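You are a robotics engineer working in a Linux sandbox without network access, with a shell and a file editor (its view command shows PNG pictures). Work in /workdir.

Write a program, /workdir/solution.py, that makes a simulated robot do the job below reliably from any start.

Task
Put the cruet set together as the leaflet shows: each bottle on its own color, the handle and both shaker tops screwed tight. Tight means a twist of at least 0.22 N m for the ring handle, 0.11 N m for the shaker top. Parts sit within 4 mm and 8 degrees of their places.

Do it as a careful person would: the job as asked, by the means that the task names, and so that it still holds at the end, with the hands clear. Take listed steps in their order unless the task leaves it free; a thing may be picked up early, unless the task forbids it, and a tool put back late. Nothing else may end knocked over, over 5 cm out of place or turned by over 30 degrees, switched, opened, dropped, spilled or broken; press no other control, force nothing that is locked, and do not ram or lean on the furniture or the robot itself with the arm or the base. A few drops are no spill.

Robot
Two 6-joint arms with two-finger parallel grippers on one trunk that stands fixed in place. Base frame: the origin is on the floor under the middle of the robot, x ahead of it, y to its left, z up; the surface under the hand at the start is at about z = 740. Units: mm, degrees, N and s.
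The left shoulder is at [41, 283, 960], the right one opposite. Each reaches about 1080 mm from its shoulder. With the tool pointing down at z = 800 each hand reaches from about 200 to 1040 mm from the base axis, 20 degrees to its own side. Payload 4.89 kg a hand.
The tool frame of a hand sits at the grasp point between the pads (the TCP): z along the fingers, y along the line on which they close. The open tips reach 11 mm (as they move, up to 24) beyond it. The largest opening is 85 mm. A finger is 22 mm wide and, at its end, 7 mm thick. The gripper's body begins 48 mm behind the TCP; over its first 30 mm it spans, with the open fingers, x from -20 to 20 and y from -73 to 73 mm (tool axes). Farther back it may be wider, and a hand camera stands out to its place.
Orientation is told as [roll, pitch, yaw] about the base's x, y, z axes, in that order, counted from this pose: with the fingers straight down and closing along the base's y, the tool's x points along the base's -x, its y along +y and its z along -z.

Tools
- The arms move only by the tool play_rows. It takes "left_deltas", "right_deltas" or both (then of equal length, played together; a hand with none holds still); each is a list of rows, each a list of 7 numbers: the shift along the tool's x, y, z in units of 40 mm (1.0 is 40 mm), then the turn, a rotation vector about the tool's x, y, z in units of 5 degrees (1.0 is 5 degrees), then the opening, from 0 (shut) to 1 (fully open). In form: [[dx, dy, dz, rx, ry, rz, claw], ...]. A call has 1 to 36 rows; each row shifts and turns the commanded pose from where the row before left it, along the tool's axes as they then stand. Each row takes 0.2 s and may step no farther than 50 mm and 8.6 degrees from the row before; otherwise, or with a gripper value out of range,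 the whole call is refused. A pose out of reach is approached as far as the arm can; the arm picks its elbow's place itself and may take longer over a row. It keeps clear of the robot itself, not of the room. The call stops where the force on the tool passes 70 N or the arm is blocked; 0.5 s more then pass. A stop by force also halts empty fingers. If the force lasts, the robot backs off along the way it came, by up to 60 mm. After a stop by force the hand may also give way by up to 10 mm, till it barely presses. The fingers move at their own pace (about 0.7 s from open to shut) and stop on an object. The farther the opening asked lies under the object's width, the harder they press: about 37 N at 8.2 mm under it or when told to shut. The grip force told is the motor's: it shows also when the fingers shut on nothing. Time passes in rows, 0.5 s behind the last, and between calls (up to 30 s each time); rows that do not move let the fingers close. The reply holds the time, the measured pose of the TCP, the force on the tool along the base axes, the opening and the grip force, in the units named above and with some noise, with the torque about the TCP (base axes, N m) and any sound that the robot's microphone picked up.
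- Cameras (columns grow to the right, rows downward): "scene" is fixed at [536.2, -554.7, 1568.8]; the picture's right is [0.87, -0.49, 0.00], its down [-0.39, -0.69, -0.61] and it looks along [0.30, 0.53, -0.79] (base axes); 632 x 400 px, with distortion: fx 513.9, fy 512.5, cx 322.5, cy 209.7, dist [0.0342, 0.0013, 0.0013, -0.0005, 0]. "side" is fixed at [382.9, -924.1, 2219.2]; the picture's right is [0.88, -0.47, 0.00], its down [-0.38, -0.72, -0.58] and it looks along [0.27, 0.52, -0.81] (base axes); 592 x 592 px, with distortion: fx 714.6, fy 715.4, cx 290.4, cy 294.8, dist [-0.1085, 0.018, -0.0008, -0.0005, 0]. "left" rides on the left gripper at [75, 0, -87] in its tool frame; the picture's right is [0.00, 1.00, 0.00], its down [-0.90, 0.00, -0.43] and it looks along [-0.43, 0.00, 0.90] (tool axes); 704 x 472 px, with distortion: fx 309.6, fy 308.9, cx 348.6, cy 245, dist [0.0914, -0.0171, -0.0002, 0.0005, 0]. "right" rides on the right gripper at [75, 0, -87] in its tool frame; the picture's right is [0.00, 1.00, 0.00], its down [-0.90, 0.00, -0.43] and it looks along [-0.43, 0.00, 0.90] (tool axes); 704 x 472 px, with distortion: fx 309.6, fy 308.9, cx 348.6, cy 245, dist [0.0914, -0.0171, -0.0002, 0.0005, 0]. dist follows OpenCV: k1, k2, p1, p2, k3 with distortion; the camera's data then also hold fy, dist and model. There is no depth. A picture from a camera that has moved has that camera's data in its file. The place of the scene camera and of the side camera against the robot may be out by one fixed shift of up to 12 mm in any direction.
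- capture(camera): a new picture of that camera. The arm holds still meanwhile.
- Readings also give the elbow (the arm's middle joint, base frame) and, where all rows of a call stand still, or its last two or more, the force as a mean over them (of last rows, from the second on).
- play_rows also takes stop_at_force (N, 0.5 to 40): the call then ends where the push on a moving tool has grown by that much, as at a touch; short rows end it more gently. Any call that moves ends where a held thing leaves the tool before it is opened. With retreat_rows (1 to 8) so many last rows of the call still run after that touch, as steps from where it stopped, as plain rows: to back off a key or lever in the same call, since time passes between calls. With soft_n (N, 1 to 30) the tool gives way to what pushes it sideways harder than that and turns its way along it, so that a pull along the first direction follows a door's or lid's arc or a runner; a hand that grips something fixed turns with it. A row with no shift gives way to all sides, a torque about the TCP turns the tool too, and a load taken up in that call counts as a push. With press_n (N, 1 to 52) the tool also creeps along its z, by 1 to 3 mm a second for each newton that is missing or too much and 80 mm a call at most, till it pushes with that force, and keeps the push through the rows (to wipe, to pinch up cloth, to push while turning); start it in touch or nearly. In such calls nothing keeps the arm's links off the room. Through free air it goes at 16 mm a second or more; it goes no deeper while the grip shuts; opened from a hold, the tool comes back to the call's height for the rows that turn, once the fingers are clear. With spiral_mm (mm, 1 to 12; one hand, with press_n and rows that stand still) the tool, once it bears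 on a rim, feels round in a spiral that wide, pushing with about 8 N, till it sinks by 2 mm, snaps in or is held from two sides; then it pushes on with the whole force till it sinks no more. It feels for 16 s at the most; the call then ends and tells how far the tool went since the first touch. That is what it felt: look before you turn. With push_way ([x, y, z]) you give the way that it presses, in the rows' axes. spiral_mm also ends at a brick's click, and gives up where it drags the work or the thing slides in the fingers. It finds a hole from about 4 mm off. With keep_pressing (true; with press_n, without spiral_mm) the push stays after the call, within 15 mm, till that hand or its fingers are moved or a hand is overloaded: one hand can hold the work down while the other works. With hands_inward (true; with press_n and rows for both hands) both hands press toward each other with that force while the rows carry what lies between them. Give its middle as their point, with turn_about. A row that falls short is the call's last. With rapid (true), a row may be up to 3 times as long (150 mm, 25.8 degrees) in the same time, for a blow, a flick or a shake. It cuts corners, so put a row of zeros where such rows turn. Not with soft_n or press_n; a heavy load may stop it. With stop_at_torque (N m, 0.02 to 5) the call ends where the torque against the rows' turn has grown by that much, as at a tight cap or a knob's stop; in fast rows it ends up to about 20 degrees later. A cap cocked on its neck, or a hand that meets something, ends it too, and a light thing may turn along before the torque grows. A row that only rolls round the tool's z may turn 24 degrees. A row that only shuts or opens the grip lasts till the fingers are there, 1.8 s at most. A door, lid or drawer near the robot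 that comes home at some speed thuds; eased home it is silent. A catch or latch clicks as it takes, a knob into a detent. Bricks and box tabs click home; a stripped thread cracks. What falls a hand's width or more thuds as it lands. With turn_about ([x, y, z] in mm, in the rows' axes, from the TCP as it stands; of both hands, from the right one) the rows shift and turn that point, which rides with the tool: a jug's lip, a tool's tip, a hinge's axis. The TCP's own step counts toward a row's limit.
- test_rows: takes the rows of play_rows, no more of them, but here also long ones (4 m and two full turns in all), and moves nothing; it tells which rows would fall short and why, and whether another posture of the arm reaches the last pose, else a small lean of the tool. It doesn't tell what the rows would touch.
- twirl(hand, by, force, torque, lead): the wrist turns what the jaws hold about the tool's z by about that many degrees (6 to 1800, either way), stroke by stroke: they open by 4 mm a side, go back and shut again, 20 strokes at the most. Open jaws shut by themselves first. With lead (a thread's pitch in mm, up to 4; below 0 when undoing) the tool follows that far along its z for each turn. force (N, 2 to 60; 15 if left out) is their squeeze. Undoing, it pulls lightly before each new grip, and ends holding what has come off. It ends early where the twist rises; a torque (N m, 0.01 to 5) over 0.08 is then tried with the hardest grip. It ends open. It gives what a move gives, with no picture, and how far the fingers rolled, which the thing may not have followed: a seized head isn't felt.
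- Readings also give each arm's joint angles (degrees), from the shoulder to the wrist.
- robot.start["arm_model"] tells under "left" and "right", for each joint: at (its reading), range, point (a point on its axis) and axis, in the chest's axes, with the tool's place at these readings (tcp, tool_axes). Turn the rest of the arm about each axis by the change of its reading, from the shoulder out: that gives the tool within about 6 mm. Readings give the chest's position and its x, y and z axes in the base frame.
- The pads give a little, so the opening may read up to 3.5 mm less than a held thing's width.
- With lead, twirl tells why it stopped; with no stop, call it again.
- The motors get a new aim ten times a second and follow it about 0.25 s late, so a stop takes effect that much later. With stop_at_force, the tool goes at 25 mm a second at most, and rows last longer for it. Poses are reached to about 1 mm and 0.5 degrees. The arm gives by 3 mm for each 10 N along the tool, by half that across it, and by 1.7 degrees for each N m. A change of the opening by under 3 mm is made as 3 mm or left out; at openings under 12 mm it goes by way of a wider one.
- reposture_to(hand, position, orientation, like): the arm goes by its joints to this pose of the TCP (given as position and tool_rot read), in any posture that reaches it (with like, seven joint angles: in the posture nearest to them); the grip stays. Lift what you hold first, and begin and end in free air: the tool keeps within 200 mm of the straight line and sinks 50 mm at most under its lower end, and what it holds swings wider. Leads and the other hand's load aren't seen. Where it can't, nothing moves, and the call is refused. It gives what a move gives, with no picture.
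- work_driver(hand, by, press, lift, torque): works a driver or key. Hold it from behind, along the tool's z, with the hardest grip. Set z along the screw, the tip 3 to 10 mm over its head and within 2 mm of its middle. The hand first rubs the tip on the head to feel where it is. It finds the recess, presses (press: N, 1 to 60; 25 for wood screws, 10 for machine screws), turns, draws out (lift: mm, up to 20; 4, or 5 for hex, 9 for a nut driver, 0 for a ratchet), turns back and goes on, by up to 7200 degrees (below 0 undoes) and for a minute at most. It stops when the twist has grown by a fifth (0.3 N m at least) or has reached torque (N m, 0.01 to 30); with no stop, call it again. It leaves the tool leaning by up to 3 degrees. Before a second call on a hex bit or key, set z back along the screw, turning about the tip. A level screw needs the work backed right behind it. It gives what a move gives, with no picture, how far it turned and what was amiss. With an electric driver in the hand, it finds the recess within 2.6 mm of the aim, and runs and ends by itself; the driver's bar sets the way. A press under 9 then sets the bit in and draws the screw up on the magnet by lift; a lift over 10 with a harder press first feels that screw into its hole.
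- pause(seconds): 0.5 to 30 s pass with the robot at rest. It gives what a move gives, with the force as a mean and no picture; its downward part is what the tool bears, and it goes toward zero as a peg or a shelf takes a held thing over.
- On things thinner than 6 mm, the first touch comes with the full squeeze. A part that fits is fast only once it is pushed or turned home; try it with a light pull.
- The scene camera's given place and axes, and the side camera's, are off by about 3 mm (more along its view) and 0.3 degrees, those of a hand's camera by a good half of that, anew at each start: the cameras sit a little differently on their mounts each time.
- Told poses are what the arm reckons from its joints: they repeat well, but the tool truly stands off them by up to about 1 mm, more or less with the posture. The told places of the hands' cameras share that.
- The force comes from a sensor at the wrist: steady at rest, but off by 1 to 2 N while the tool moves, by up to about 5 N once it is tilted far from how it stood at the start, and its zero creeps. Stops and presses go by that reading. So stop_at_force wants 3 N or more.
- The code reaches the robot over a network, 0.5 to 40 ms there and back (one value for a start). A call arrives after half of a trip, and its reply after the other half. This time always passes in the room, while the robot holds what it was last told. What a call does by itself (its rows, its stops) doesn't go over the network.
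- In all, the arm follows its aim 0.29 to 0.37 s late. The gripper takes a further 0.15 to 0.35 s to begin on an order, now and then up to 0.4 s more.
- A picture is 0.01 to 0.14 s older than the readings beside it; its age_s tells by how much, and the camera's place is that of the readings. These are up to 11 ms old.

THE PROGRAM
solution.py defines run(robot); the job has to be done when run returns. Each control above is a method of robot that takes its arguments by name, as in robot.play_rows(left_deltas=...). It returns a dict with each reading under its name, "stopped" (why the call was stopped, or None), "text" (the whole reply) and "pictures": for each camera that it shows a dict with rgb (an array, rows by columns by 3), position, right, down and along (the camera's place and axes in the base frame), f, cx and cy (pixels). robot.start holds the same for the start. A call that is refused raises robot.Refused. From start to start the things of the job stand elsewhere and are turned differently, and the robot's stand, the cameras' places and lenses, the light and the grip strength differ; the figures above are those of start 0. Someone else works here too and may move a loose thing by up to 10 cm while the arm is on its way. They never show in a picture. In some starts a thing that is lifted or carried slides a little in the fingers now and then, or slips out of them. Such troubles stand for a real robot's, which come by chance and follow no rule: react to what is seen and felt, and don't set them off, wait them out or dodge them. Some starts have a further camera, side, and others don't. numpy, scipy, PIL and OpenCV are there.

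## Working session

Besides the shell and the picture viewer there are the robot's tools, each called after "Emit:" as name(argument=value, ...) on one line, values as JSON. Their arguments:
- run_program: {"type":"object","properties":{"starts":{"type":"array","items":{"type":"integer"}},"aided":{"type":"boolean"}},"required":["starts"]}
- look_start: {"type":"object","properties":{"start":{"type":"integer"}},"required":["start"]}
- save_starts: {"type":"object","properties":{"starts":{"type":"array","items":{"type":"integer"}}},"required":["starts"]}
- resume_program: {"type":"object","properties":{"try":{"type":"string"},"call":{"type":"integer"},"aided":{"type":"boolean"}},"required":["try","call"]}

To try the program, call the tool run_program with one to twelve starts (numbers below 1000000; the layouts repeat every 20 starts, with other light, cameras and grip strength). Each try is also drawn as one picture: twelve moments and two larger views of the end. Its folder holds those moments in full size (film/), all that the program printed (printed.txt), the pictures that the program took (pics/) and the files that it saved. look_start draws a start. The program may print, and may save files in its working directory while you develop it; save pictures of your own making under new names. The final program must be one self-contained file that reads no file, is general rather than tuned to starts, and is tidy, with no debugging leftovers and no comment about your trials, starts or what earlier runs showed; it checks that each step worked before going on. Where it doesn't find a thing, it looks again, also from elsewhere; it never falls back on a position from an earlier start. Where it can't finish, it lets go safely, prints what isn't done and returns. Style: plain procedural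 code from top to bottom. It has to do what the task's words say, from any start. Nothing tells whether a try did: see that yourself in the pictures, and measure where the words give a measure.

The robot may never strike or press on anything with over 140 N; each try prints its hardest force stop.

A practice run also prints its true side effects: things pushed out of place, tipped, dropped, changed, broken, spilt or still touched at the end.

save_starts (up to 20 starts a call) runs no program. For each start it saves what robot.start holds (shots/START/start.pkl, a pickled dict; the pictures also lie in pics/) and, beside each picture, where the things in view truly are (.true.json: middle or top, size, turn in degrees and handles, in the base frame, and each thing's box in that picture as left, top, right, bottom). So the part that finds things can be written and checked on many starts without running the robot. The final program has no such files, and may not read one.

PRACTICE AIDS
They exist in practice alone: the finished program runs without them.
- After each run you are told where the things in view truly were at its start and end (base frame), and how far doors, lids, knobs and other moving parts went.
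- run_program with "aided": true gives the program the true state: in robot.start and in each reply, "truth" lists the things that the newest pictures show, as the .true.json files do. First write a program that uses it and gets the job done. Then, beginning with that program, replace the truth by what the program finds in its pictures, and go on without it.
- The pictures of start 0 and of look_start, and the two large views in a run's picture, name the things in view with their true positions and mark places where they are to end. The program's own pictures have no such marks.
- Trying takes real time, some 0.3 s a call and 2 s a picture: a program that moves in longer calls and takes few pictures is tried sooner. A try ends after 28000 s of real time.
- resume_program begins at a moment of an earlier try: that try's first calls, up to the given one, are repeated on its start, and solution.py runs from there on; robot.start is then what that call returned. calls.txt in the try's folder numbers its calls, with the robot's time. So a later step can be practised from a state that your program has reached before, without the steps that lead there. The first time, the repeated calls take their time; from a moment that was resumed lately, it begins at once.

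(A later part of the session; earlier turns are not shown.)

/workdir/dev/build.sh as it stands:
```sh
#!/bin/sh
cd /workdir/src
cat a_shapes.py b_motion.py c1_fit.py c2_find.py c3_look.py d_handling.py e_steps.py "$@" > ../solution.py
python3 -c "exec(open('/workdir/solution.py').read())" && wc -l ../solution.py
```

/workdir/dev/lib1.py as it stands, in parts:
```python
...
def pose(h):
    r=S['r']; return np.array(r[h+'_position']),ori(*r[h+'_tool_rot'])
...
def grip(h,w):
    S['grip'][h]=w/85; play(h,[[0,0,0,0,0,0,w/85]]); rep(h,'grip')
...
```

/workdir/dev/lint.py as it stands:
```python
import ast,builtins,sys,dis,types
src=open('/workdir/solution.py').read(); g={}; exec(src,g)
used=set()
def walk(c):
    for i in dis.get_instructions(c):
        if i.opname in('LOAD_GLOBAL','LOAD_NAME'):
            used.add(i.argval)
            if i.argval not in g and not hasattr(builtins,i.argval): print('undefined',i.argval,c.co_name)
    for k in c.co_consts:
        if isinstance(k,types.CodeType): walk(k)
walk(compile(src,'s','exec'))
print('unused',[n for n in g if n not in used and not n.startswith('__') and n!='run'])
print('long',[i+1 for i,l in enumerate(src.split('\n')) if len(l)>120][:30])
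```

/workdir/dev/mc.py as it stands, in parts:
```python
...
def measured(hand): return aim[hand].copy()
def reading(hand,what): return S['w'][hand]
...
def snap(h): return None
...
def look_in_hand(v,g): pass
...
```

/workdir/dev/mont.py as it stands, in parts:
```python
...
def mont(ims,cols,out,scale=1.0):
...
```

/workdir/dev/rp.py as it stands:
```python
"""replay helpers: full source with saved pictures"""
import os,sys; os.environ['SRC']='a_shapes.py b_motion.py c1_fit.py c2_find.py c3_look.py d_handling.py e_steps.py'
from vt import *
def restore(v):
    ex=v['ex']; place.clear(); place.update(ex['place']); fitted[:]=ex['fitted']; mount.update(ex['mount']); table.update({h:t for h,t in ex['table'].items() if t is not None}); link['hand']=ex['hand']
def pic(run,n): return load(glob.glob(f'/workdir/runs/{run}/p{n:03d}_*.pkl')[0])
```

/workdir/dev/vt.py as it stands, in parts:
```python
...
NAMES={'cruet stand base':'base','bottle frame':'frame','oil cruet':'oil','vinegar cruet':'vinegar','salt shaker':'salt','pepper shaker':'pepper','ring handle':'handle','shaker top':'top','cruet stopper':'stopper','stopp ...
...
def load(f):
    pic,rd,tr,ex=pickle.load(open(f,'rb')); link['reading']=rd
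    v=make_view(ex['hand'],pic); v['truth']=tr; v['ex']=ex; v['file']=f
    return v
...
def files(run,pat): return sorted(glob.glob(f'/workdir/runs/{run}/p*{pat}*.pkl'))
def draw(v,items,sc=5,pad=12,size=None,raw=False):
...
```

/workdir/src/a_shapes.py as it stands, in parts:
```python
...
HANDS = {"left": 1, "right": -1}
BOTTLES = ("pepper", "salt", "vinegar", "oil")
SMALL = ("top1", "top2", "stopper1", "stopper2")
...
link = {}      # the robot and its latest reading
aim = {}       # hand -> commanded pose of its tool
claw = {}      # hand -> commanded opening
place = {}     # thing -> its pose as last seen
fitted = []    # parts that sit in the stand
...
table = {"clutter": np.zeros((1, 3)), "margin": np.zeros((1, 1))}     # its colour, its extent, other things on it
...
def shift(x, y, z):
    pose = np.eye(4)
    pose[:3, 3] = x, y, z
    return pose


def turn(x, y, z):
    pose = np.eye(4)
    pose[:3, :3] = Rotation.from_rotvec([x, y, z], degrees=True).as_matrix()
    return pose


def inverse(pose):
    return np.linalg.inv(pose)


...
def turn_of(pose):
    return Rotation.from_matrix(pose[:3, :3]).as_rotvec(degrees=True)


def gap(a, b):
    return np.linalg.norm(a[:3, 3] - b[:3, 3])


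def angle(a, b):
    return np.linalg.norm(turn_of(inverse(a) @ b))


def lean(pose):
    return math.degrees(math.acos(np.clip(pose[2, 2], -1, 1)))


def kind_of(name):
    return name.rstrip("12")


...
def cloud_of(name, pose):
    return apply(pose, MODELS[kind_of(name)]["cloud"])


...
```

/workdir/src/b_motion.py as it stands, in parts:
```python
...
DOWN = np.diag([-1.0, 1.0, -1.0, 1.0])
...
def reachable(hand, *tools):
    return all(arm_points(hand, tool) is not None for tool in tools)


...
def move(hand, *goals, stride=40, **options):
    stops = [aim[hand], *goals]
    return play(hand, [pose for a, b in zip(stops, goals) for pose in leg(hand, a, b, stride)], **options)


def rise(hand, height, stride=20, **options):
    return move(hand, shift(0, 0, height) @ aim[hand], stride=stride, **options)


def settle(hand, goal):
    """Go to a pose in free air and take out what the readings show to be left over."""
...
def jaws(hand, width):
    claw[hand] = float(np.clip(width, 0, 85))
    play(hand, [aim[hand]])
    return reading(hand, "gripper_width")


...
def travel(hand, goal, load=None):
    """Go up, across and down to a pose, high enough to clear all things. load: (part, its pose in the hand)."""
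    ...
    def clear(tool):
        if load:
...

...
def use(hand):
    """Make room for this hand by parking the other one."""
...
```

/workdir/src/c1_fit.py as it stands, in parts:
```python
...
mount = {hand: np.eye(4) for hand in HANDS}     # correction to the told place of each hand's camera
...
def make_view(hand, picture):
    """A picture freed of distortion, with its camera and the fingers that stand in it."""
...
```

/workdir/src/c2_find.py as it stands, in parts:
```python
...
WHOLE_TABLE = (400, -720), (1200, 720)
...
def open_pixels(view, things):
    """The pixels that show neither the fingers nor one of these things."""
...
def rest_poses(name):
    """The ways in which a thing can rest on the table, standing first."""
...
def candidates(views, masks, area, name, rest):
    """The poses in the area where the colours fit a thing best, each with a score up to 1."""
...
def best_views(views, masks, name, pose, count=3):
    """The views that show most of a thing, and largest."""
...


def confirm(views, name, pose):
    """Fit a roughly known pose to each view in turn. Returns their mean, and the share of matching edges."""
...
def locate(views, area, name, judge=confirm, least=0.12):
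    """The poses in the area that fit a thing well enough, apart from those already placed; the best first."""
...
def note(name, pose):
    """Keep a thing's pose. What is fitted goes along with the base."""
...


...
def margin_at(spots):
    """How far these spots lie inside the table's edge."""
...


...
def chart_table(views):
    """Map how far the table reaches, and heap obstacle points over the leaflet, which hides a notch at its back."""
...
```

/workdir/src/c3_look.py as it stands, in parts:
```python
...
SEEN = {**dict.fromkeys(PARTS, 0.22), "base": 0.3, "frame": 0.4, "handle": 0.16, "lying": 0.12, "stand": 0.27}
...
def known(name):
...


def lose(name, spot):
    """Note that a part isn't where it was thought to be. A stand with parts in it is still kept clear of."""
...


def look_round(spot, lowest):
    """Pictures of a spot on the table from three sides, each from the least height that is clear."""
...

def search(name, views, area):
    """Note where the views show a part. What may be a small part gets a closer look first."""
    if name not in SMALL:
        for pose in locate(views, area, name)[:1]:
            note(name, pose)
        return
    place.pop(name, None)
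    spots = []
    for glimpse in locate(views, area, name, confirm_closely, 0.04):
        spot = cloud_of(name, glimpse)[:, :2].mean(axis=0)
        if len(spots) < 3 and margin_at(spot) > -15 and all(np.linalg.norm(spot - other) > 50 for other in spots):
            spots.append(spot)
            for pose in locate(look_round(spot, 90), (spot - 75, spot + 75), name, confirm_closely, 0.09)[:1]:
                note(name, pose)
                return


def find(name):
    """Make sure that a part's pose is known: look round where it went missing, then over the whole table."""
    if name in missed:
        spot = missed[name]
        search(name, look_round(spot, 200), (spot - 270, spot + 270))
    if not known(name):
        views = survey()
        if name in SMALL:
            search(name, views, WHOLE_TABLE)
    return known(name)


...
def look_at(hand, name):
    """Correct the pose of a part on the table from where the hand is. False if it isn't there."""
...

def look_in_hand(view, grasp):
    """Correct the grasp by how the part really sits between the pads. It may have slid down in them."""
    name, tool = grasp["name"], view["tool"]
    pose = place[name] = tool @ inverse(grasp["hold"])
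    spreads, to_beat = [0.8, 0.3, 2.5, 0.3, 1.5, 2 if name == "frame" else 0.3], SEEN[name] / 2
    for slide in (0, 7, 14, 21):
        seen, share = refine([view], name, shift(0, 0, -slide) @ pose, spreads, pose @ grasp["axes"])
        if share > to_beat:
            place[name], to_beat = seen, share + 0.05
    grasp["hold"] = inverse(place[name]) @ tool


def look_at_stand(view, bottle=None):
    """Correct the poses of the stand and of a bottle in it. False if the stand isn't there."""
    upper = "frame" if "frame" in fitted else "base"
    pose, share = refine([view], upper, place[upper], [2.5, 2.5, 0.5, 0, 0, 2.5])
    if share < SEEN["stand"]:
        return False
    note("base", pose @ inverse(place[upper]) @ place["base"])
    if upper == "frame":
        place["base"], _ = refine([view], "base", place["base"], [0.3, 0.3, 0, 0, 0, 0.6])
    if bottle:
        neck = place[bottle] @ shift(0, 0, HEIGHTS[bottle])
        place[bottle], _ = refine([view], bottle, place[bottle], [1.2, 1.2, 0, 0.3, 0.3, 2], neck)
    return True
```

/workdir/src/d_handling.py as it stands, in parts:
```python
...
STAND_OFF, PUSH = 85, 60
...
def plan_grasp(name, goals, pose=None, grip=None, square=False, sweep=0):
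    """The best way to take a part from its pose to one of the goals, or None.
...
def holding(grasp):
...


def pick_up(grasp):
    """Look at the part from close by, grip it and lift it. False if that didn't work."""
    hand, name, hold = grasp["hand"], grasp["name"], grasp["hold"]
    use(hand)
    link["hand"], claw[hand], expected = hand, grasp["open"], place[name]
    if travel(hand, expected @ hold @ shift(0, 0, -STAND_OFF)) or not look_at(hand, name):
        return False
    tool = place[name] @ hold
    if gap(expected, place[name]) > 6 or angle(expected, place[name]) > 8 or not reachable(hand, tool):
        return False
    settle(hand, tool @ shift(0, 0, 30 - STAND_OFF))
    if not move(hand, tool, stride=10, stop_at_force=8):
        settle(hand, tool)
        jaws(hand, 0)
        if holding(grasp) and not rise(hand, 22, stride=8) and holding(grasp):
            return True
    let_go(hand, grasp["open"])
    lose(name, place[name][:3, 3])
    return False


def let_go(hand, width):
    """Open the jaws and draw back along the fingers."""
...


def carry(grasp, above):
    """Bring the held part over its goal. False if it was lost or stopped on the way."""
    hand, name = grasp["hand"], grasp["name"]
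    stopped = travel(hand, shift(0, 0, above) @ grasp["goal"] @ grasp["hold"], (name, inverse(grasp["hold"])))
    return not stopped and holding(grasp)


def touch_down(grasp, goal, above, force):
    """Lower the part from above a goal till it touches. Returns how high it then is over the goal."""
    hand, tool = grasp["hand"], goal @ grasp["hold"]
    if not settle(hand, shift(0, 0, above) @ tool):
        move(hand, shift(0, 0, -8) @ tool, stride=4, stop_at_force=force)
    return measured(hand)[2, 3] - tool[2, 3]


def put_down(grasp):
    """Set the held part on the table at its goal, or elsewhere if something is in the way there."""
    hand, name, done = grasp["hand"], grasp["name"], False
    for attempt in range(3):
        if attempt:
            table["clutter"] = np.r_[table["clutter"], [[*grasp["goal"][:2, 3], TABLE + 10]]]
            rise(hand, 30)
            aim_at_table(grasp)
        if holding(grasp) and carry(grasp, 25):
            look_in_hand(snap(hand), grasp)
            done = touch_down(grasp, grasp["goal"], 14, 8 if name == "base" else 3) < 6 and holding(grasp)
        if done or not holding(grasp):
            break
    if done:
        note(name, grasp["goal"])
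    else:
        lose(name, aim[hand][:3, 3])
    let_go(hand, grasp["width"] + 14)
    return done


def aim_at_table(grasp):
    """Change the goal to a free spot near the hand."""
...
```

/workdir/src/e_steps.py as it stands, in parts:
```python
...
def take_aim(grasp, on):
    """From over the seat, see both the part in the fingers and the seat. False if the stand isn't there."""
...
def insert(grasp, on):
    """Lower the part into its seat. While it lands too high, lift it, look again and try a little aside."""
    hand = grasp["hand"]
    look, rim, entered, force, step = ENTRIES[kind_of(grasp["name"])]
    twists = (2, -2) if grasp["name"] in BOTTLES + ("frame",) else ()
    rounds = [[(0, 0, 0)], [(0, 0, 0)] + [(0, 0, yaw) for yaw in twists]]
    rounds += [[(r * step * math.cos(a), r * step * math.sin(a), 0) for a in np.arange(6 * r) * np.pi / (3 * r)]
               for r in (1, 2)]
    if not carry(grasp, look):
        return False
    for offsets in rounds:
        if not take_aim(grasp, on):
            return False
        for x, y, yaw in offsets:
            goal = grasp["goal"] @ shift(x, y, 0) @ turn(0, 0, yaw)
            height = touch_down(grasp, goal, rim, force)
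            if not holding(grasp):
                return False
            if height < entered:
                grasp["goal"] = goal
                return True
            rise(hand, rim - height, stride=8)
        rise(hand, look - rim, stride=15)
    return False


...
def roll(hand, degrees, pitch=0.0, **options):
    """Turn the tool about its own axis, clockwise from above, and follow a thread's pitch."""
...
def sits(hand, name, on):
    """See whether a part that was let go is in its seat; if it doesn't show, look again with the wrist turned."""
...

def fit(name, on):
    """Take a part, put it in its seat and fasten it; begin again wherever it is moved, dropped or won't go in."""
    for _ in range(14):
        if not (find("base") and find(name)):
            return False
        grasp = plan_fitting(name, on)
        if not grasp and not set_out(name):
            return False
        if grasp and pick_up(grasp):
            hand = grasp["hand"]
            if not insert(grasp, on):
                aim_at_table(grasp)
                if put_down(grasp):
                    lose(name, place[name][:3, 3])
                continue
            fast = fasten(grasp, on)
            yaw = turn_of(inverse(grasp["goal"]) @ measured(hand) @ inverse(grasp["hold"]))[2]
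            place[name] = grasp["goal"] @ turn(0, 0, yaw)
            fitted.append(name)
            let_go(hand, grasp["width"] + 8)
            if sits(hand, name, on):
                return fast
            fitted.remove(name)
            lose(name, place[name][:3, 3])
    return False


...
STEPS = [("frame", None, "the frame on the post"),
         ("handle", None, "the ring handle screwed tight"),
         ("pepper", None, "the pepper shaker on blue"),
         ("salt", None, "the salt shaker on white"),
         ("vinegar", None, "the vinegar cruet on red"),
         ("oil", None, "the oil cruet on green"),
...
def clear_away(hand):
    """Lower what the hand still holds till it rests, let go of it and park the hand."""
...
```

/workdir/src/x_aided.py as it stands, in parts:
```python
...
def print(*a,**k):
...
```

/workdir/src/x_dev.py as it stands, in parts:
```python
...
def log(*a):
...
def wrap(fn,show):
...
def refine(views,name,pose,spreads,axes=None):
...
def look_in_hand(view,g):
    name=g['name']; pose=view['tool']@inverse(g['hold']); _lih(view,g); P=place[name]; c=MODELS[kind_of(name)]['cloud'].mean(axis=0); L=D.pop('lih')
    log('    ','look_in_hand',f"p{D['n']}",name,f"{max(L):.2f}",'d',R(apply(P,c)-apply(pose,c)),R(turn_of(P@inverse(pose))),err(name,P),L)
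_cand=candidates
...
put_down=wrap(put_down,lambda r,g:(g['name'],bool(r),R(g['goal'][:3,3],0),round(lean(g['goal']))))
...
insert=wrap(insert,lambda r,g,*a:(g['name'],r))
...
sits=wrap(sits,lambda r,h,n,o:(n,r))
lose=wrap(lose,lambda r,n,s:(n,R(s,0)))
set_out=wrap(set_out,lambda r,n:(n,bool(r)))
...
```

```bash
cd /workdir/dev; cat > f117.py <<'EOF'
from rp import *
import json
def from_png(run,tag,width):
    j=json.load(open(f'/workdir/runs/{run}/pics/{tag}.json')); hand=tag.split('_')[1]
    j['rgb']=cv2.imread(f'/workdir/runs/{run}/pics/{tag}.png')[...,::-1]
    cam=shift(*j['position']); cam[:3,:3]=Rotation.from_matrix(np.c_[j['right'],j['down'],j['along']]).as_matrix()
    tool=cam@inverse(CAM)
    link['reading']={f'{hand}_position':tool[:3,3],f'{hand}_tool_rot':Rotation.from_matrix((tool@DOWN)[:3,:3]).as_euler('xyz',degrees=True),f'{hand}_gripper_width':width}
    return make_view(hand,j)
v0=pic('028_start117',27); CAM=inverse(v0['tool'])@v0['told']
if __name__=='__main__':
    restore(v0); g=dict(v0['ex']['extra']); 
    for n in ('base','frame'): place[n]=shift(0,1,0)@place[n]
    ims=[]
    for tag in ('229_left','238_left','248_left'):
        v=from_png('027_start117',tag,7.9); tool=v['tool']; pose=place['handle']=tool@inverse(g['hold']); print(tag,tool[:3,3],pose[:3,3])
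        for slide in (0,7,14,21):
            seen,share=refine([v],'handle',shift(0,0,-slide)@pose,[0.8,0.3,2.5,0.3,1.5,0.3],pose@g['axes'])
            print(slide,round(share,2),(seen-pose)[:3,3],turn_of(inverse(pose)@seen))
        look_in_hand(v,g); P=place['handle']; print(' ->',P[:3,3],lean(P),(P@shift(0,0,41.5))[:3,3])
        ims+=[draw(v,[('handle',P)],size=500,pad=30,raw=r) for r in (1,0)]
    mont(ims[::2]+ims[1::2],3,'/workdir/m1.png')
EOF
OMP_NUM_THREADS=1 python3 f117.py
```

```text
229_left [ 569.31 -160.04  925.52] [ 569.68 -160.09  851.23]
0 0.2 [-0.86  0.55 -1.06] [ 0.05 -0.63  0.01]
7 0.23 [ 0.61 -0.91 -6.82] [ 0.05  0.77 -0.  ]
14 0.22 [  1.62  -2.02 -12.92] [0.05 1.57 0.01]
21 0.25 [ -2.41   1.98 -22.2 ] [ 0.11 -1.69 -0.02]
 -> [ 568.82 -159.54  850.17] 0.4234264137740247 [ 568.96 -159.81  891.67]
238_left [ 569.37 -158.61  927.49] [ 568.48 -157.76  852.15]
0 0.26 [-4.51  4.64 -3.65] [-0.11 -4.09  0.  ]
7 0.21 [-2.99  3.13 -7.83] [-0.09 -2.6  -0.01]
14 0.16 [ -0.8    1.44 -14.13] [-0.12 -0.87 -0.04]
21 0.12 [  0.57  -0.17 -19.24] [-0.1   0.19 -0.  ]
 -> [ 563.97 -153.12  848.5 ] 4.9025827979074 [ 566.38 -155.72  889.85]
248_left [ 570.77 -159.9   925.97] [ 566.24 -155.44  846.86]
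0 0.35 [-0.97  0.9   1.68] [-0.03 -0.99 -0.  ]
7 0.21 [ 1.31 -1.13 -4.11] [-0.05  0.94 -0.02]
14 0.14 [ -2.69   2.65 -15.66] [ 0.03 -2.11 -0.  ]
21 0.15 [ -1.15   1.13 -21.39] [ 0.01 -0.88 -0.  ]
 -> [ 565.27 -154.54  848.54] 4.91450824572936 [ 567.71 -157.13  889.89]
```

View /workdir/m1.png

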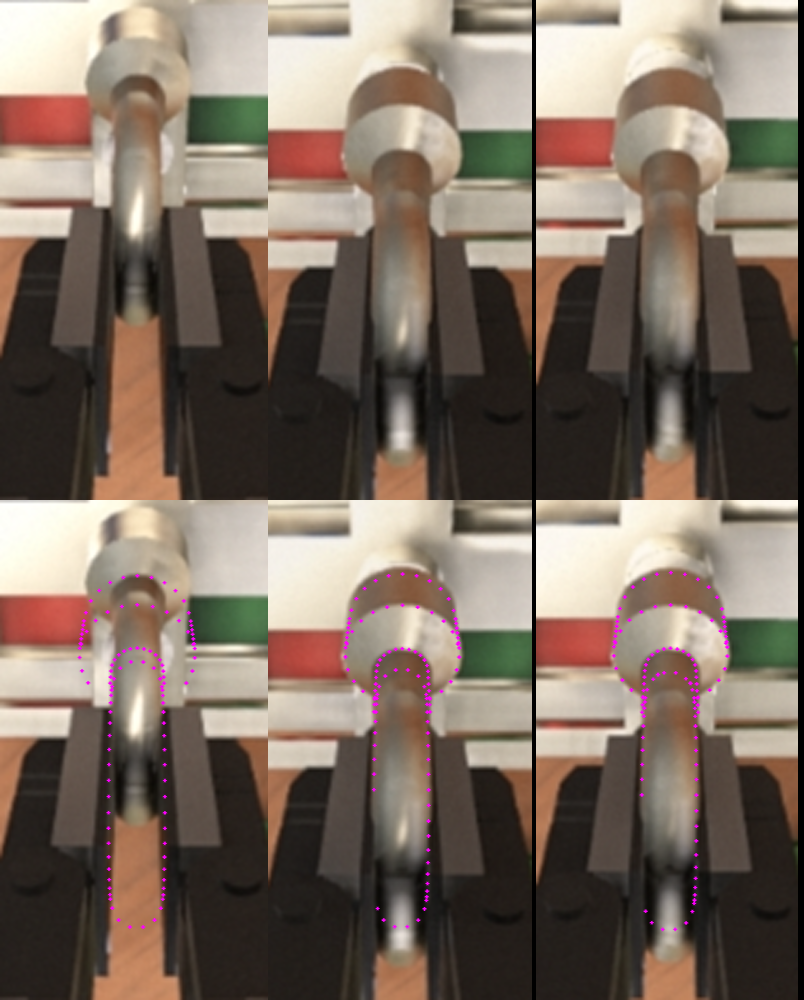

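```bash
cd /workdir/dev; cat > lih.py <<'EOF'
"""all hypotheses of the in-hand fit on all saved pictures"""
from rp import *
from f117 import from_png,v0
import multiprocessing as mp
H=[(0,0,0)]+[(s,t,1) for s in (0,7,14,21) for t in (-5,0,5) if s or t]+[(s,0,0) for s in (7,14,21)]+[(s,0,2) for s in (0,7,14,21)]
def work(f):
    if f=='117':
        restore(v0); g=dict(v0['ex']['extra']); v=from_png('027_start117','229_left',7.9); v['truth']=[dict(name='ring handle',centre=[566,-156,872],tilt=7,size=[0,0,83])]
    else:
        v=load(f); restore(v); g=dict(v['ex']['extra'])
    name=g['name']; pose=place[name]=v['tool']@inverse(g['hold'])
    ts=[t for t in v['truth'] if NAMES.get(t['name'])==kind_of(name)]
    if not ts: return None
    t=min(ts,key=lambda t:np.linalg.norm(t['centre']-pose[:3,3])); h=shift(0,0,t['size'][2]/2); out=[]
    for s,tl,k in H:
        ax=pose@g['axes']; sp=[[0.8,0.3,2.5,0.3,1.5],[0.8,0.3,2.5,0.3,2],[1,0.3,2.5,0.3,4]][k]+[2 if name=='frame' else 0.3]
        P,sh=refine([v],name,shift(0,0,-s)@ax@turn(0,tl,0)@inverse(ax)@pose,sp,shift(0,0,-s)@ax)
        out.append((sh,(P@h)[:3,3]-t['centre'],(P@g['axes']-ax)[:3,3],angle(P,pose)))
    return f,name,(pose@h)[:3,3]-t['centre'],abs(t['tilt']-lean(pose)),out
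if __name__=='__main__':
    fs=['117']+[f for f in sorted(glob.glob('/workdir/runs/02[1-8]_*/p*.pkl')) if 'take_aim' in f or 'put_down' in f]
    print(len(fs))
    with mp.Pool(2) as p: R=[r for r in p.map(work,fs,8) if r]
    pickle.dump((H,R),open('/tmp/lih.pkl','wb'))
EOF
time OMP_NUM_THREADS=1 timeout 570 python3 lih.py
```

```text
456
real	1m31.697s
user	2m56.247s
sys	0m2.962s
```

```bash
cd /workdir/dev; cat > lih2.py <<'EOF'
import pickle,numpy as np,collections
H,R=pickle.load(open('/tmp/lih.pkl','rb'))
V={'old':[i for i,h in enumerate(H) if h[2]==0],'tilts':[0]+[i for i,h in enumerate(H) if h[2]==1],'wide':[0]+[i for i,h in enumerate(H) if h[2]==2 and h[0]],'wide0':[0]+[i for i,h in enumerate(H) if h[2]==2]}
for vn,idx in V.items():
  for margin in (0.03,0.06):
    bad=[];reg=0;false=0
    for f,name,e0,t0,out in R:
        if name=='base': continue
        k=max(idx,key=lambda i:out[i][0]+(margin if i==0 else 0)); sh,e,d,a=out[k]
        slid=np.linalg.norm(d)>4 or (a>3.5 and name!='frame'); reg+=slid; false+=slid and np.linalg.norm(e0)<2.5 and t0<2
        if np.linalg.norm(e)>3.5 or (slid and np.linalg.norm(e0)<2.5 and t0<2): bad.append(f"{f[14:-4][:22]}:{name}:{H[k][:2]}:sh{sh:.2f}/{out[0][0]:.2f}:e{np.linalg.norm(e):.1f}/{np.linalg.norm(e0):.1f}:{'R' if slid else '-'}")
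    print(vn,margin,'regrips',reg,'false',false,'bad',len(bad)); 
    if margin==0.06: print('   '+'\n   '.join(bad[:22]))
print([(H[i],round(o[0],2),np.round(o[1],1).tolist(),round(o[3],1)) for i,o in enumerate(R[0][4]) if o[0]>.24])
EOF
python3 lih2.py
```

```text
old 0.03 regrips 15 false 0 bad 2
old 0.06 regrips 15 false 0 bad 2
   :handle:(0, 0):sh0.20/0.20:e20.3/21.4:-
   024_start34/p078_put_d:top2:(0, 0):sh0.47/0.47:e4.6/4.6:-
tilts 0.03 regrips 31 false 9 bad 12
tilts 0.06 regrips 23 false 4 bad 6
   024_start28/p069_put_d:top2:(7, 5):sh0.44/0.36:e6.2/1.4:R
   024_start34/p078_put_d:top2:(0, 0):sh0.47/0.47:e4.6/4.6:-
   024_start36/p062_put_d:top1:(0, 5):sh0.49/0.42:e1.6/0.8:R
   024_start37/p058_put_d:top1:(0, 5):sh0.51/0.44:e1.6/0.6:R
   024_start53/p058_put_d:top1:(7, 5):sh0.35/0.28:e4.6/2.8:R
   024_start59/p052_put_d:top2:(7, 5):sh0.51/0.36:e5.0/2.4:R
wide 0.03 regrips 20 false 2 bad 6
wide 0.06 regrips 19 false 2 bad 5
   :handle:(14, 0):sh0.26/0.20:e9.9/21.4:R
   024_start28/p069_put_d:top2:(7, 0):sh0.43/0.36:e6.1/1.4:R
   024_start34/p078_put_d:top2:(0, 0):sh0.47/0.47:e4.6/4.6:-
   024_start53/p058_put_d:top1:(7, 0):sh0.35/0.28:e4.6/2.8:R
   024_start59/p052_put_d:top2:(7, 0):sh0.50/0.36:e4.9/2.4:R
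wide0 0.03 regrips 22 false 3 bad 7
wide0 0.06 regrips 20 false 2 bad 5
   :handle:(14, 0):sh0.26/0.20:e9.9/21.4:R
   024_start28/p069_put_d:top2:(7, 0):sh0.43/0.36:e6.1/1.4:R
   024_start34/p078_put_d:top2:(0, 0):sh0.47/0.47:e4.6/4.6:-
   024_start53/p058_put_d:top1:(7, 0):sh0.35/0.28:e4.6/2.8:R
   024_start59/p052_put_d:top2:(7, 0):sh0.50/0.36:e4.9/2.4:R
[((7, 0, 1), np.float64(0.24), [3.7, -4.5, 13.9], np.float64(0.9)), ((14, -5, 1), np.float64(0.24), [4.5, -5.3, 5.9], np.float64(3.8)), ((14, 5, 1), np.float64(0.26), [1.6, -2.4, 6.5], np.float64(5.0)), ((21, -5, 1), np.float64(0.26), [5.2, -6.0, 0.6], np.float64(5.1)), ((21, 5, 1), np.float64(0.32), [0.1, -0.7, -1.9], np.float64(8.4)), ((7, 0, 2), np.float64(0.25), [3.7, -4.5, 13.9], np.float64(1.0)), ((14, 0, 2), np.float64(0.26), [4.4, -5.3, 7.1], np.float64(3.0))]
```

```bash
cd /workdir/dev; cat > ask.py <<'EOF'
from rp import *
from f117 import from_png
def askew(): return (turn_of(inverse(place["base"]) @ place["frame"])[2] + 45) % 90 - 45
def look(view,sp):
    pose, share = refine([view], 'frame', place['frame'], [2.5, 2.5, 0.5, 0, 0, 2.5])
    note("base", pose @ inverse(place['frame']) @ place["base"])
    place["base"], s2 = refine([view], "base", place["base"], [0.3, 0.3, 0, 0, 0, sp])
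    return round(askew(),1),round(share,2),round(s2,2)
def yaw(P): return math.degrees(math.atan2(P[1,0],P[0,0]))
v0=pic('028_start113',22)
for tag,w in(('121_left',33),('189_left',8)):
  for sp in (0.6,2,3):
    restore(v0); place['frame']=place['frame']@turn(0,0,-askew()); v=from_png('027_start113',tag,w); print(tag,sp,look(v,sp),round(yaw(place['base']),1),round(yaw(place['frame']),1))
E={0.6:[],2:[],3:[]}; EP={0.6:[],2:[],3:[]}; rng=np.random.default_rng(0); T=[]
for f in sorted(glob.glob('/workdir/runs/02[1-8]_*/p*sits.pkl')):
    v=load(f)
    if v['ex']['fitted']!=['frame']: continue
    tr={NAMES.get(t['name']):t for t in v['truth']}
    if 'base' not in tr or 'frame' not in tr: continue
    true=(tr['frame']['yaw']-tr['base']['yaw']+45)%90-45; T.append(true); d=rng.uniform(-6,6)
    for sp in E:
        restore(v); E[sp].append(look(v,sp)[0]-true)
        restore(v); place['frame']=place['frame']@turn(0,0,d); EP[sp].append(look(v,sp)[0]-true)
print(len(T),np.unique(T,return_counts=True))
for sp in E: print(sp,np.percentile(E[sp],[0,5,50,95,100]),np.percentile(EP[sp],[0,5,50,95,100]))
print(np.sort(np.round(np.add(E[3],T),1)))
EOF
OMP_NUM_THREADS=1 python3 ask.py
```

```text
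121_left 0.6 (np.float64(3.6), np.float64(0.54), np.float64(0.42)) 150.6 -25.7
121_left 2 (np.float64(4.3), np.float64(0.54), np.float64(0.48)) 149.9 -25.7
121_left 3 (np.float64(4.4), np.float64(0.54), np.float64(0.48)) 149.9 -25.7
189_left 0.6 (np.float64(3.2), np.float64(0.48), np.float64(0.36)) 151.2 -25.7
189_left 2 (np.float64(4.3), np.float64(0.48), np.float64(0.44)) 150.1 -25.7
189_left 3 (np.float64(4.3), np.float64(0.48), np.float64(0.44)) 150.0 -25.7
26 (array([0., 1., 3.]), array([22,  3,  1]))
0.6 [-1.  -0.7 -0.1  0.3  0.4] [-4.1  -3.33  0.    0.85  1.3 ]
2 [-1.   -0.67 -0.1   0.3   0.4 ] [-0.9  -0.67 -0.1   0.38  0.4 ]
3 [-1.   -0.67 -0.1   0.3   0.4 ] [-0.9  -0.6  -0.1   0.38  0.4 ]
[-0.5 -0.5 -0.4 -0.2 -0.2 -0.2 -0.1 -0.1 -0.1 -0.1 -0.1  0.   0.   0.   0.   0.   0.1  0.2  0.2  0.3  0.3  0.3  0.4  0.4  0.5  2. ]
```

```bash
cd /workdir/dev; cat > lean.py <<'EOF'
from rp import *
from f117 import from_png
v0=pic('028_start117',27); restore(v0); place.pop('handle'); 
for n in ('base','frame'): place[n]=shift(0,1,0)@place[n]
vs=[from_png('027_start117',t,85) for t in ('005_left','008_left','012_left','015_left','020_right','024_right','027_right','031_right')]
keep=dict(place)
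place.update(pic('028_start117',9)['ex']['place']); chart_table(vs); place.clear(); place.update(keep)
print('margin',margin_at(np.array([[470.,-162],[450,-162],[440,-162],[430,-162]])))
views=[from_png('027_start117',t,85) for t in ('289_right','293_right','296_right')]
spot=np.array([571.,-160]); area=(spot-270,spot+270)
masks=[open_pixels(v,list(place)) for v in views]; ims=[]
for rest in rest_poses('handle'):
    for score,pose in candidates(views,masks,area,'handle',rest):
        P,sh=confirm(best_views(views,masks,'handle',pose),'handle',pose)
        print(round(lean(rest)),round(float(score),2),round(sh,2),(P@shift(0,0,41.5))[:3,3])
        if gap(P@shift(0,0,41.5),shift(470,-162,754))<25:
            ims+=[draw(v,[('handle',P)],size=300,pad=20) for v in views]
            Q,s2=refine(views,'handle',P,[3,3,3,4,4,5]); print('   6dof',round(s2,2),(Q@shift(0,0,41.5))[:3,3],lean(Q))
            ims+=[draw(v,[('handle',Q)],size=300,pad=20) for v in views]
if ims: mont(ims,3,'/workdir/m1.png')
EOF
OMP_NUM_THREADS=1 python3 lean.py
```

```text
margin [ 15.  -9. -18. -27.]
0 0.39 0.17 [ 462.65 -189.33  781.5 ]
0 0.38 0.01 [ 455.41 -343.89  781.5 ]
0 0.36 0.04 [416.91  -5.98 781.5 ]
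0 0.32 0.03 [ 418.21 -226.35  781.5 ]
97 0.37 0.27 [ 471.35 -164.8   748.84]
   6dof 0.22 [ 472.03 -164.89  746.71] 93.57661025627546
97 0.25 0.13 [ 471.27 -174.57  748.84]
   6dof 0.11 [ 470.59 -173.12  747.22] 96.1029878535784
97 0.25 0.07 [ 416.08 -365.05  748.84]
97 0.22 0.07 [ 421.16 -248.67  748.84]
```

```bash
cd /workdir; python3 - <<'EOF'
def edit(p,pairs):
    s=open(p).read()
    for a,b in pairs:
        assert s.count(a)==1,(p,a)
        s=s.replace(a,b)
    open(p,'w').write(s)

s=open('src/c3_look.py').read()
i,j=s.index('def search(name'),s.index('def find(name)')
k,l=s.index('def look_in_hand('),s.index('def look_at_stand(')
edit('src/c3_look.py',[(s[i:j],'''def look_closer(name, views, area):
    """The poses of a part that a close look finds at one of the three likeliest spots in the views."""
    place.pop(name, None)
    spots = []
    for glimpse in locate(views, area, name, confirm_closely, 0.04):
        spot = cloud_of(name, glimpse)[:, :2].mean(axis=0)
        if len(spots) < 3 and margin_at(spot) > -15 and all(np.linalg.norm(spot - other) > 50 for other in spots):
            spots.append(spot)
            poses = locate(look_round(spot, 90), (spot - 75, spot + 75), name, confirm_closely, 0.09)
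            if poses:
                return poses
    return []


def search(name, views, area):
    """Note where the views show a part. The thin steel parts may need a closer look."""
    poses = [] if name in SMALL else locate(views, area, name)
    if not poses and name in SMALL + ("handle",):
        poses = look_closer(name, views, area)
    if poses:
        note(name, poses[0])


'''),
('''        if name in SMALL:
            search(name, views, WHOLE_TABLE)''','''        if name in SMALL or not known(name):
            search(name, views, WHOLE_TABLE)'''),
(s[k:l],'''def look_in_hand(view, grasp):
    """Correct the grasp by how the part really sits between the pads. It may have slid down and tilted in them."""
    name, tool = grasp["name"], view["tool"]
    pose = place[name] = tool @ inverse(grasp["hold"])
    spreads, best = [0.8, 0.3, 2.5, 0.3, 1.5, 2 if name == "frame" else 0.3], SEEN[name] / 2
    for slide, tilt in [(0, 0), *product((7, 14, 21), (-5, 0, 5))]:
        axes = shift(0, 0, -slide) @ pose @ grasp["axes"]
        seen, share = refine([view], name, axes @ turn(0, tilt, 0) @ inverse(grasp["axes"]), spreads, axes)
        score = share - 0.06 if slide else share
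        if score > best:
            place[name], best = seen, score
    grasp["hold"] = inverse(place[name]) @ tool


'''),
('''        place["base"], _ = refine([view], "base", place["base"], [0.3, 0.3, 0, 0, 0, 0.6])''',
'''        play_on_post = 0.6 if "handle" in fitted else 2.5
        place["base"], _ = refine([view], "base", place["base"], [0.3, 0.3, 0, 0, 0, play_on_post])''')])

edit('src/d_handling.py',[
('''def pick_up(grasp):''','''def take_hold(grasp):
    """From in front of a part, go in along the fingers and shut them on it. True if it is held."""
    hand, tool = grasp["hand"], place[grasp["name"]] @ grasp["hold"]
    settle(hand, tool @ shift(0, 0, 30 - STAND_OFF))
    if move(hand, tool, stride=10, stop_at_force=8):
        return False
    settle(hand, tool)
    jaws(hand, 0)
    return holding(grasp)


def approach(grasp):
    """Bring the open hand in front of a part. False if it was stopped on the way."""
    hand = grasp["hand"]
    use(hand)
    link["hand"], claw[hand] = hand, grasp["open"]
    return not travel(hand, place[grasp["name"]] @ grasp["hold"] @ shift(0, 0, -STAND_OFF))


def pick_up(grasp):'''),
('''    hand, name, hold = grasp["hand"], grasp["name"], grasp["hold"]
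    use(hand)
    link["hand"], claw[hand], expected = hand, grasp["open"], place[name]
    if travel(hand, expected @ hold @ shift(0, 0, -STAND_OFF)) or not look_at(hand, name):
        return False
    tool = place[name] @ hold
    if gap(expected, place[name]) > 6 or angle(expected, place[name]) > 8 or not reachable(hand, tool):
        return False
    settle(hand, tool @ shift(0, 0, 30 - STAND_OFF))
    if not move(hand, tool, stride=10, stop_at_force=8):
        settle(hand, tool)
        jaws(hand, 0)
        if holding(grasp) and not rise(hand, 22, stride=8) and holding(grasp):
            return True
''','''    hand, name = grasp["hand"], grasp["name"]
    expected = place[name]
    if not (approach(grasp) and look_at(hand, name)):
        return False
    seen = place[name]
    if gap(expected, seen) > 6 or angle(expected, seen) > 8 or not reachable(hand, seen @ grasp["hold"]):
        return False
    if take_hold(grasp) and not rise(hand, 22, stride=8) and holding(grasp):
        return True
'''),
('''    """Lower the part from above a goal till it touches. Returns how high it then is over the goal."""
    hand, tool = grasp["hand"], goal @ grasp["hold"]
    if not settle(hand, shift(0, 0, above) @ tool):
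        move(hand, shift(0, 0, -8) @ tool, stride=4, stop_at_force=force)
''','''    """Lower the part till it touches, aiming it exactly at this height above a goal. Returns how high it ends."""
    hand, tool = grasp["hand"], goal @ grasp["hold"]
    near = shift(0, 0, above) @ tool
    if not (move(hand, near, stride=5, stop_at_force=8) or settle(hand, near)):
        move(hand, shift(0, 0, -20) @ tool, stride=4, stop_at_force=force)
'''),
('carry(grasp, 25)','carry(grasp, 35)')])

edit('src/e_steps.py',[
('''    """Lower the part into its seat. While it lands too high, lift it, look again and try a little aside."""
    hand = grasp["hand"]
''','''    """Lower the part into its seat. While it lands on the rim, lift it, look again and try a little aside.

    False if it won't go in, or if it is seen or felt to have slid so far in the fingers that it needs a new grip."""
    hand, hold = grasp["hand"], grasp["hold"]
'''),
('if grasp["name"] in BOTTLES + ("frame",) else ()','if grasp["name"] in BOTTLES else ()'),
('''        if not take_aim(grasp, on):
''','''        if not take_aim(grasp, on) or gap(hold, grasp["hold"]) > 5 or lean(hold @ inverse(grasp["hold"])) > 3.5:
'''),
('''            if not holding(grasp):
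                return False
            if height < entered:''','''            if not (holding(grasp) and -6 < height < rim):
                return False
            if height < entered:'''),
('''def fit(name, on):''','''def frame_askew():
    return (turn_of(inverse(place["base"]) @ place["frame"])[2] + 45) % 90 - 45


def square_frame():
    """The frame has play on its post: turn it till its holes lie over the pockets, before the handle clamps it."""
    for _ in range(5):
        if not find("base"):
            return False
        grasp = abs(frame_askew()) > 1 and plan_grasp("frame", [place["frame"]], square=True)
        if not grasp:
            break
        hand = grasp["hand"]
        if approach(grasp) and look_at_stand(snap(hand)):
            if take_hold(grasp):
                roll(hand, frame_askew())
            let_go(hand, grasp["width"] + 8)
        if not look_at_stand(snap(hand)):
            lose("base", place["base"][:3, 3])
    return find("base") and abs(frame_askew()) < 2


def fit(name, on):'''),
('''                return fast
''','''                return square_frame() if name == "frame" else fast
''')])
EOF
python3 - <<'EOF'
import numpy as np
from scipy.spatial.transform import Rotation as R
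print(R.from_rotvec([0,0,179],degrees=True).as_rotvec(degrees=True), (179+45)%90-45, (-178+45)%90-45)
EOF
dev/build.sh; python3 dev/lint.py; grep -n "def roll" -A6 src/e_steps.py
```

```text
[  0.   0. 179.] -1 2
1498 ../solution.py
unused []
long []
83:def roll(hand, degrees, pitch=0.0, **options):
84-    """Turn the tool about its own axis, clockwise from above, and follow a thread's pitch."""
85-    count = math.ceil(abs(degrees) / (6 if options else 20))
86-    step = turn(0, 0, degrees / count) @ shift(0, 0, pitch * degrees / count / 360)
87-    return play(hand, [aim[hand] @ np.linalg.matrix_power(step, i + 1) for i in range(count)], **options)
88-
89-
```

```bash
cd /workdir; sed -i "s/,err(name,P),L)$/,err(name,P),float(L[0]),int(np.argmax(L)))/" src/x_dev.py
python3 - <<'EOF'
s=open('/workdir/src/x_dev.py').read()
s=s.replace("lose=wrap(lose","square_frame=wrap(square_frame,lambda r:(bool(r),round(float(frame_askew()),1)))\ntake_hold=wrap(take_hold,lambda r,g:(bool(r),'askew',round(float(frame_askew()),1)) if g['name']=='frame' and fitted else None)\nlose=wrap(lose")
open('/workdir/src/x_dev.py','w').write(s)
EOF
cat > dev/mkres.py <<'EOF'
"""write src/x_resume.py: go on from a saved state. args: run picture-number held(0/1) last-step"""
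from rp import *
import base64,zlib
run,n,held,last=sys.argv[1],int(sys.argv[2]),int(sys.argv[3]),int(sys.argv[4])
vs=[load(f) for f in files(run,'survey')]; restore(pic(run,9)); chart_table(vs)
v=pic(run,n); restore(v)
st=dict(place=dict(place),fitted=list(fitted),mount=dict(mount),table={k:(np.float16(x) if k=='margin' else x) for k,x in table.items()},grasp=v['ex']['extra'] if held==1 else None,hand=v['ex']['hand'])
open('/workdir/src/x_resume.py','w').write(f'''

import base64,zlib
def run(robot):
    st=pickle.loads(zlib.decompress(base64.b64decode({base64.b64encode(zlib.compress(pickle.dumps(st)))!r})))
    link.update(robot=robot,reading=robot.start,hand=st['hand'])
    for hand in HANDS: aim[hand],claw[hand]=measured(hand),reading(hand,'gripper_width')
    place.update(st['place']); fitted[:]=st['fitted']; mount.update(st['mount']); table.update(st['table']); table['margin']=np.float64(table['margin'])
    g=st['grasp']
    if g:
        claw[g['hand']]=0.; assert not insert(g,None); aim_at_table(g)
        if put_down(g): lose(g['name'],place[g['name']][:3,3])
    else:
        log('seen',look_at_stand(snap(st['hand'])),frame_askew())
        if {held}==2: lose('handle',place['base'][:3,3])
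        square_frame()
    for name,on,_ in STEPS[1:{last}]:
        if not fit(name,on): print('failed',name); break
    for hand in HANDS: clear_away(hand)
''')
EOF
cd dev; OMP_NUM_THREADS=1 python3 mkres.py 028_start117 27 1 3; cd ..; dev/build.sh x_dev.py x_resume.py
```

```text
1608 ../solution.py
```

Emit:
resume_program(try="027_start117", call=197, aided=true)

```text
start 117: the program ran to its end; ended at 598 s after 141 calls; force stops 0; side effects: none; picture: runs/031_start117/film.png
truly, at the start (base frame, mm): cruet stand base middle [833.0, 105.0, 782.0], turned -90.0 degrees; bottle frame middle [719.0, 291.0, 750.0], turned 68.0 degrees; oil cruet middle [724.0, -228.0, 790.0], turned -31.0 degrees; cruet stopper middle [918.0, 416.0, 760.0], turned 166.0 degrees; vinegar cruet middle [670.0, 77.0, 790.0], turned -34.0 degrees; cruet stopper middle [795.0, 541.0, 760.0], turned 158.0 degrees; salt shaker middle [806.0, -51.0, 779.0], turned -103.0 degrees; pepper shaker middle [936.0, -43.0, 779.0], turned -126.0 degrees; ring handle middle [895.0, 307.0, 749.0], turned 142.0 degrees; shaker top middle [823.0, -204.0, 751.0], turned 54.0 degrees; shaker top middle [664.0, -34.0, 751.0], turned -156.0 degrees; stopper holder middle [820.0, 450.0, 751.0], turned -90.0 degrees
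truly, at the end (base frame, mm): cruet stand base middle [571.0, -160.0, 782.0], turned -135.0 degrees; bottle frame middle [571.0, -160.0, 800.0], turned 45.0 degrees; oil cruet middle [724.0, -228.0, 790.0], turned -31.0 degrees; cruet stopper middle [918.0, 416.0, 760.0], turned 166.0 degrees; vinegar cruet middle [670.0, 77.0, 790.0], turned -34.0 degrees; cruet stopper middle [795.0, 541.0, 760.0], turned 158.0 degrees; salt shaker middle [806.0, -51.0, 779.0], turned -103.0 degrees; pepper shaker middle [523.0, -160.0, 791.0], turned -135.0 degrees; ring handle middle [571.0, -160.0, 853.0], turned 125.0 degrees; shaker top middle [823.0, -204.0, 751.0], turned 54.0 degrees; shaker top middle [664.0, -34.0, 751.0], turned -156.0 degrees
```

```bash
cd /workdir; cut -c1-170 $(ls -d runs/* | tail -1)/log.txt
```

```text
325      look_in_hand p1 handle 0.33 d [-4.0, 4.1, -24.3] [5.1, 5.0, -0.0] err[0.8, 7.2, -3.6] lean 7/8 0.2 9
325      look_at_stand p1 frame 0.49 d [-0.8, 1.3, 0.2] [-0.0, -0.0, -0.2] err[-0.8, 0.2, -0.3] lean 0/0
325      look_at_stand p1 base 0.56 d [0.2, -0.3, 0.0] [0.0, -0.0, 0.2] err[-0.5, -0.2, 0.2] lean 0/0
325 insert ('handle', False) 
330      look_in_hand p2 handle 0.42 d [-0.3, 0.1, -0.6] [0.1, 0.1, 0.0] err[1.3, -0.5, -3.4] lean 1/1 0.42 0
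337 touch_down ('handle', -3.6, [0.7, 0.5, 0.9]) 
340 put_down ('handle', True, [540.0, 30.0, 740.0], 0) 
340 lose ('handle', [540.0, 30.0, 740.0]) 
355 locate handle [539.0, 31.0, 740.0] err[0.1, -0.5, 0.0] lean 0/0 0:0.39*0.41 0:0.33*0.21 0:0.41*0.08 
362      look_at p6 handle 0.34 d [-0.3, 0.6, 0.0] [0.0, 0.0, -0.7] err[-0.3, 0.0, 0.0] lean 0/0
375 pick_up ('handle', 'left', True, 'tilt', 0, 'cost', 5.7, 'w', 7.6) 
379      look_in_hand p7 handle 0.38 d [0.4, -0.6, 0.2] [-0.6, -0.7, 0.1] err[-0.4, -0.3, -0.1] lean 1/0 0.38 0
379      look_at_stand p7 frame 0.50 d [-0.0, -0.1, -0.2] [-0.0, 0.0, -0.1] err[-0.8, 0.1, -0.5] lean 0/0
379      look_at_stand p7 base 0.54 d [0.1, -0.0, 0.0] [-0.0, 0.0, 0.1] err[-0.4, -0.3, 0.0] lean 0/0
386 touch_down ('handle', 12.1, [0.3, 1.0, -0.7]) 
388      look_in_hand p8 handle 0.38 d [-0.8, 0.6, -2.0] [0.7, 0.7, 0.0] err[-0.3, 0.9, -1.3] lean 1/1 0.38 0
388      look_at_stand p8 frame 0.51 d [-0.1, -0.0, 0.1] [0.0, 0.0, -0.0] err[-0.9, 0.1, -0.3] lean 0/0
388      look_at_stand p8 base 0.53 d [-0.0, 0.0, 0.0] [0.0, -0.0, -0.1] err[-0.5, -0.3, 0.2] lean 0/0
395 touch_down ('handle', 2.9, [-1.7, 2.8, 0.4]) 
395 insert ('handle', True) 
395 centre handle 0.0 0.0 7.6 [-1.7, 2.8, 0.4]
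547 screw ('handle', True, 'stroke', 180.0, [0.01, 0.06, 0.07, 0.08, 0.13, 0.18, 0.22, 0.27, 0.37, 0.42]) 
551      look_at_stand p9 frame 0.50 d [0.2, 0.2, 0.0] [-0.0, -0.0, -0.1] err[-0.7, 0.3, 0.7] lean 0/0
551      look_at_stand p9 base 0.47 d [-0.1, -0.1, 0.0] [-0.0, -0.0, 0.1] err[-0.5, -0.1, 0.2] lean 0/0
551      sits p9 handle 0.41 d [0.1, 0.1, 0.0] [0.0, 0.0, 0.3] err[-0.3, 0.1, 0.2] lean 0/0
551 sits ('handle', True) 
561      look_at p10 pepper 0.67 d [1.7, -0.1, 0.0] [0.0, 0.0, 1.6] err[-0.2, -0.5, 0.0] lean 0/0
575 pick_up ('pepper', 'right', True, 'tilt', 16, 'cost', 12.5, 'w', 36.0) 
582      look_in_hand p11 pepper 0.59 d [0.9, 0.9, -2.1] [0.9, -0.7, -0.0] err[0.3, 0.3, 0.2] lean 1/0 0.58 2
582      look_at_stand p11 frame 0.67 d [-0.3, -0.5, -0.5] [-0.0, -0.0, -0.1] err[-1.0, -0.2, 0.2] lean 0/0
582      look_at_stand p11 base 0.51 d [0.4, 0.4, 0.0] [-0.0, 0.0, 0.2] err[-0.4, -0.3, -0.3] lean 0/0
591 touch_down ('pepper', 0.8, [0.0, -1.5, 1.0]) 
591 insert ('pepper', True) 
595      look_at_stand p12 frame 0.68 d [0.1, -0.1, -0.1] [-0.0, -0.0, 0.1] err[-0.9, -0.3, 0.2] lean 0/0
595      look_at_stand p12 base 0.61 d [0.2, 0.1, 0.0] [-0.0, 0.0, -0.1] err[-0.1, -0.2, -0.3] lean 0/0
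595      sits p12 pepper 0.55 d [-0.0, -0.1, -0.4] [-0.1, 0.1, 0.1] err[-0.9, -0.5, -0.6] lean 0/0
595 sits ('pepper', True) 
```

```bash
cd /workdir/dev; OMP_NUM_THREADS=1 python3 mkres.py 028_start113 22 0 4; cd ..; dev/build.sh x_dev.py x_resume.py
```

```text
1608 ../solution.py
```

Emit:
resume_program(try="027_start113", call=103, aided=true)

```text
start 113: the program ran to its end; ended at 531 s after 196 calls; force stops 0; side effects: none; picture: runs/032_start113/film.png
truly, at the start (base frame, mm): cruet stand base middle [709.0, 22.0, 782.0], turned -163.0 degrees; bottle frame middle [727.0, 242.0, 750.0], turned 130.0 degrees; oil cruet middle [569.0, -213.0, 790.0], turned 84.0 degrees; cruet stopper middle [865.0, 328.0, 760.0], turned 31.0 degrees; vinegar cruet middle [864.0, -20.0, 790.0], turned -19.0 degrees; cruet stopper middle [960.0, 270.0, 760.0], turned 172.0 degrees; salt shaker middle [844.0, 75.0, 779.0], turned -39.0 degrees; pepper shaker middle [869.0, -260.0, 779.0], turned 24.0 degrees; ring handle middle [920.0, 171.0, 749.0], turned 107.0 degrees; shaker top middle [929.0, 73.0, 751.0], turned 134.0 degrees; shaker top middle [636.0, -129.0, 751.0], turned 178.0 degrees
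truly, at the end (base frame, mm): cruet stand base middle [649.0, 30.0, 782.0], turned 150.0 degrees; bottle frame middle [649.0, 31.0, 800.0], turned 59.0 degrees; oil cruet middle [569.0, -213.0, 790.0], turned 84.0 degrees; cruet stopper middle [865.0, 328.0, 760.0], turned 31.0 degrees; vinegar cruet middle [864.0, -20.0, 790.0], turned -19.0 degrees; cruet stopper middle [960.0, 270.0, 760.0], turned 172.0 degrees; salt shaker middle [696.0, 43.0, 791.0], turned 149.0 degrees; pepper shaker middle [637.0, 76.0, 791.0], turned 59.0 degrees; ring handle middle [649.0, 30.0, 853.0], turned 161.0 degrees; shaker top middle [929.0, 73.0, 751.0], turned 134.0 degrees; shaker top middle [636.0, -129.0, 751.0], turned 178.0 degrees
```

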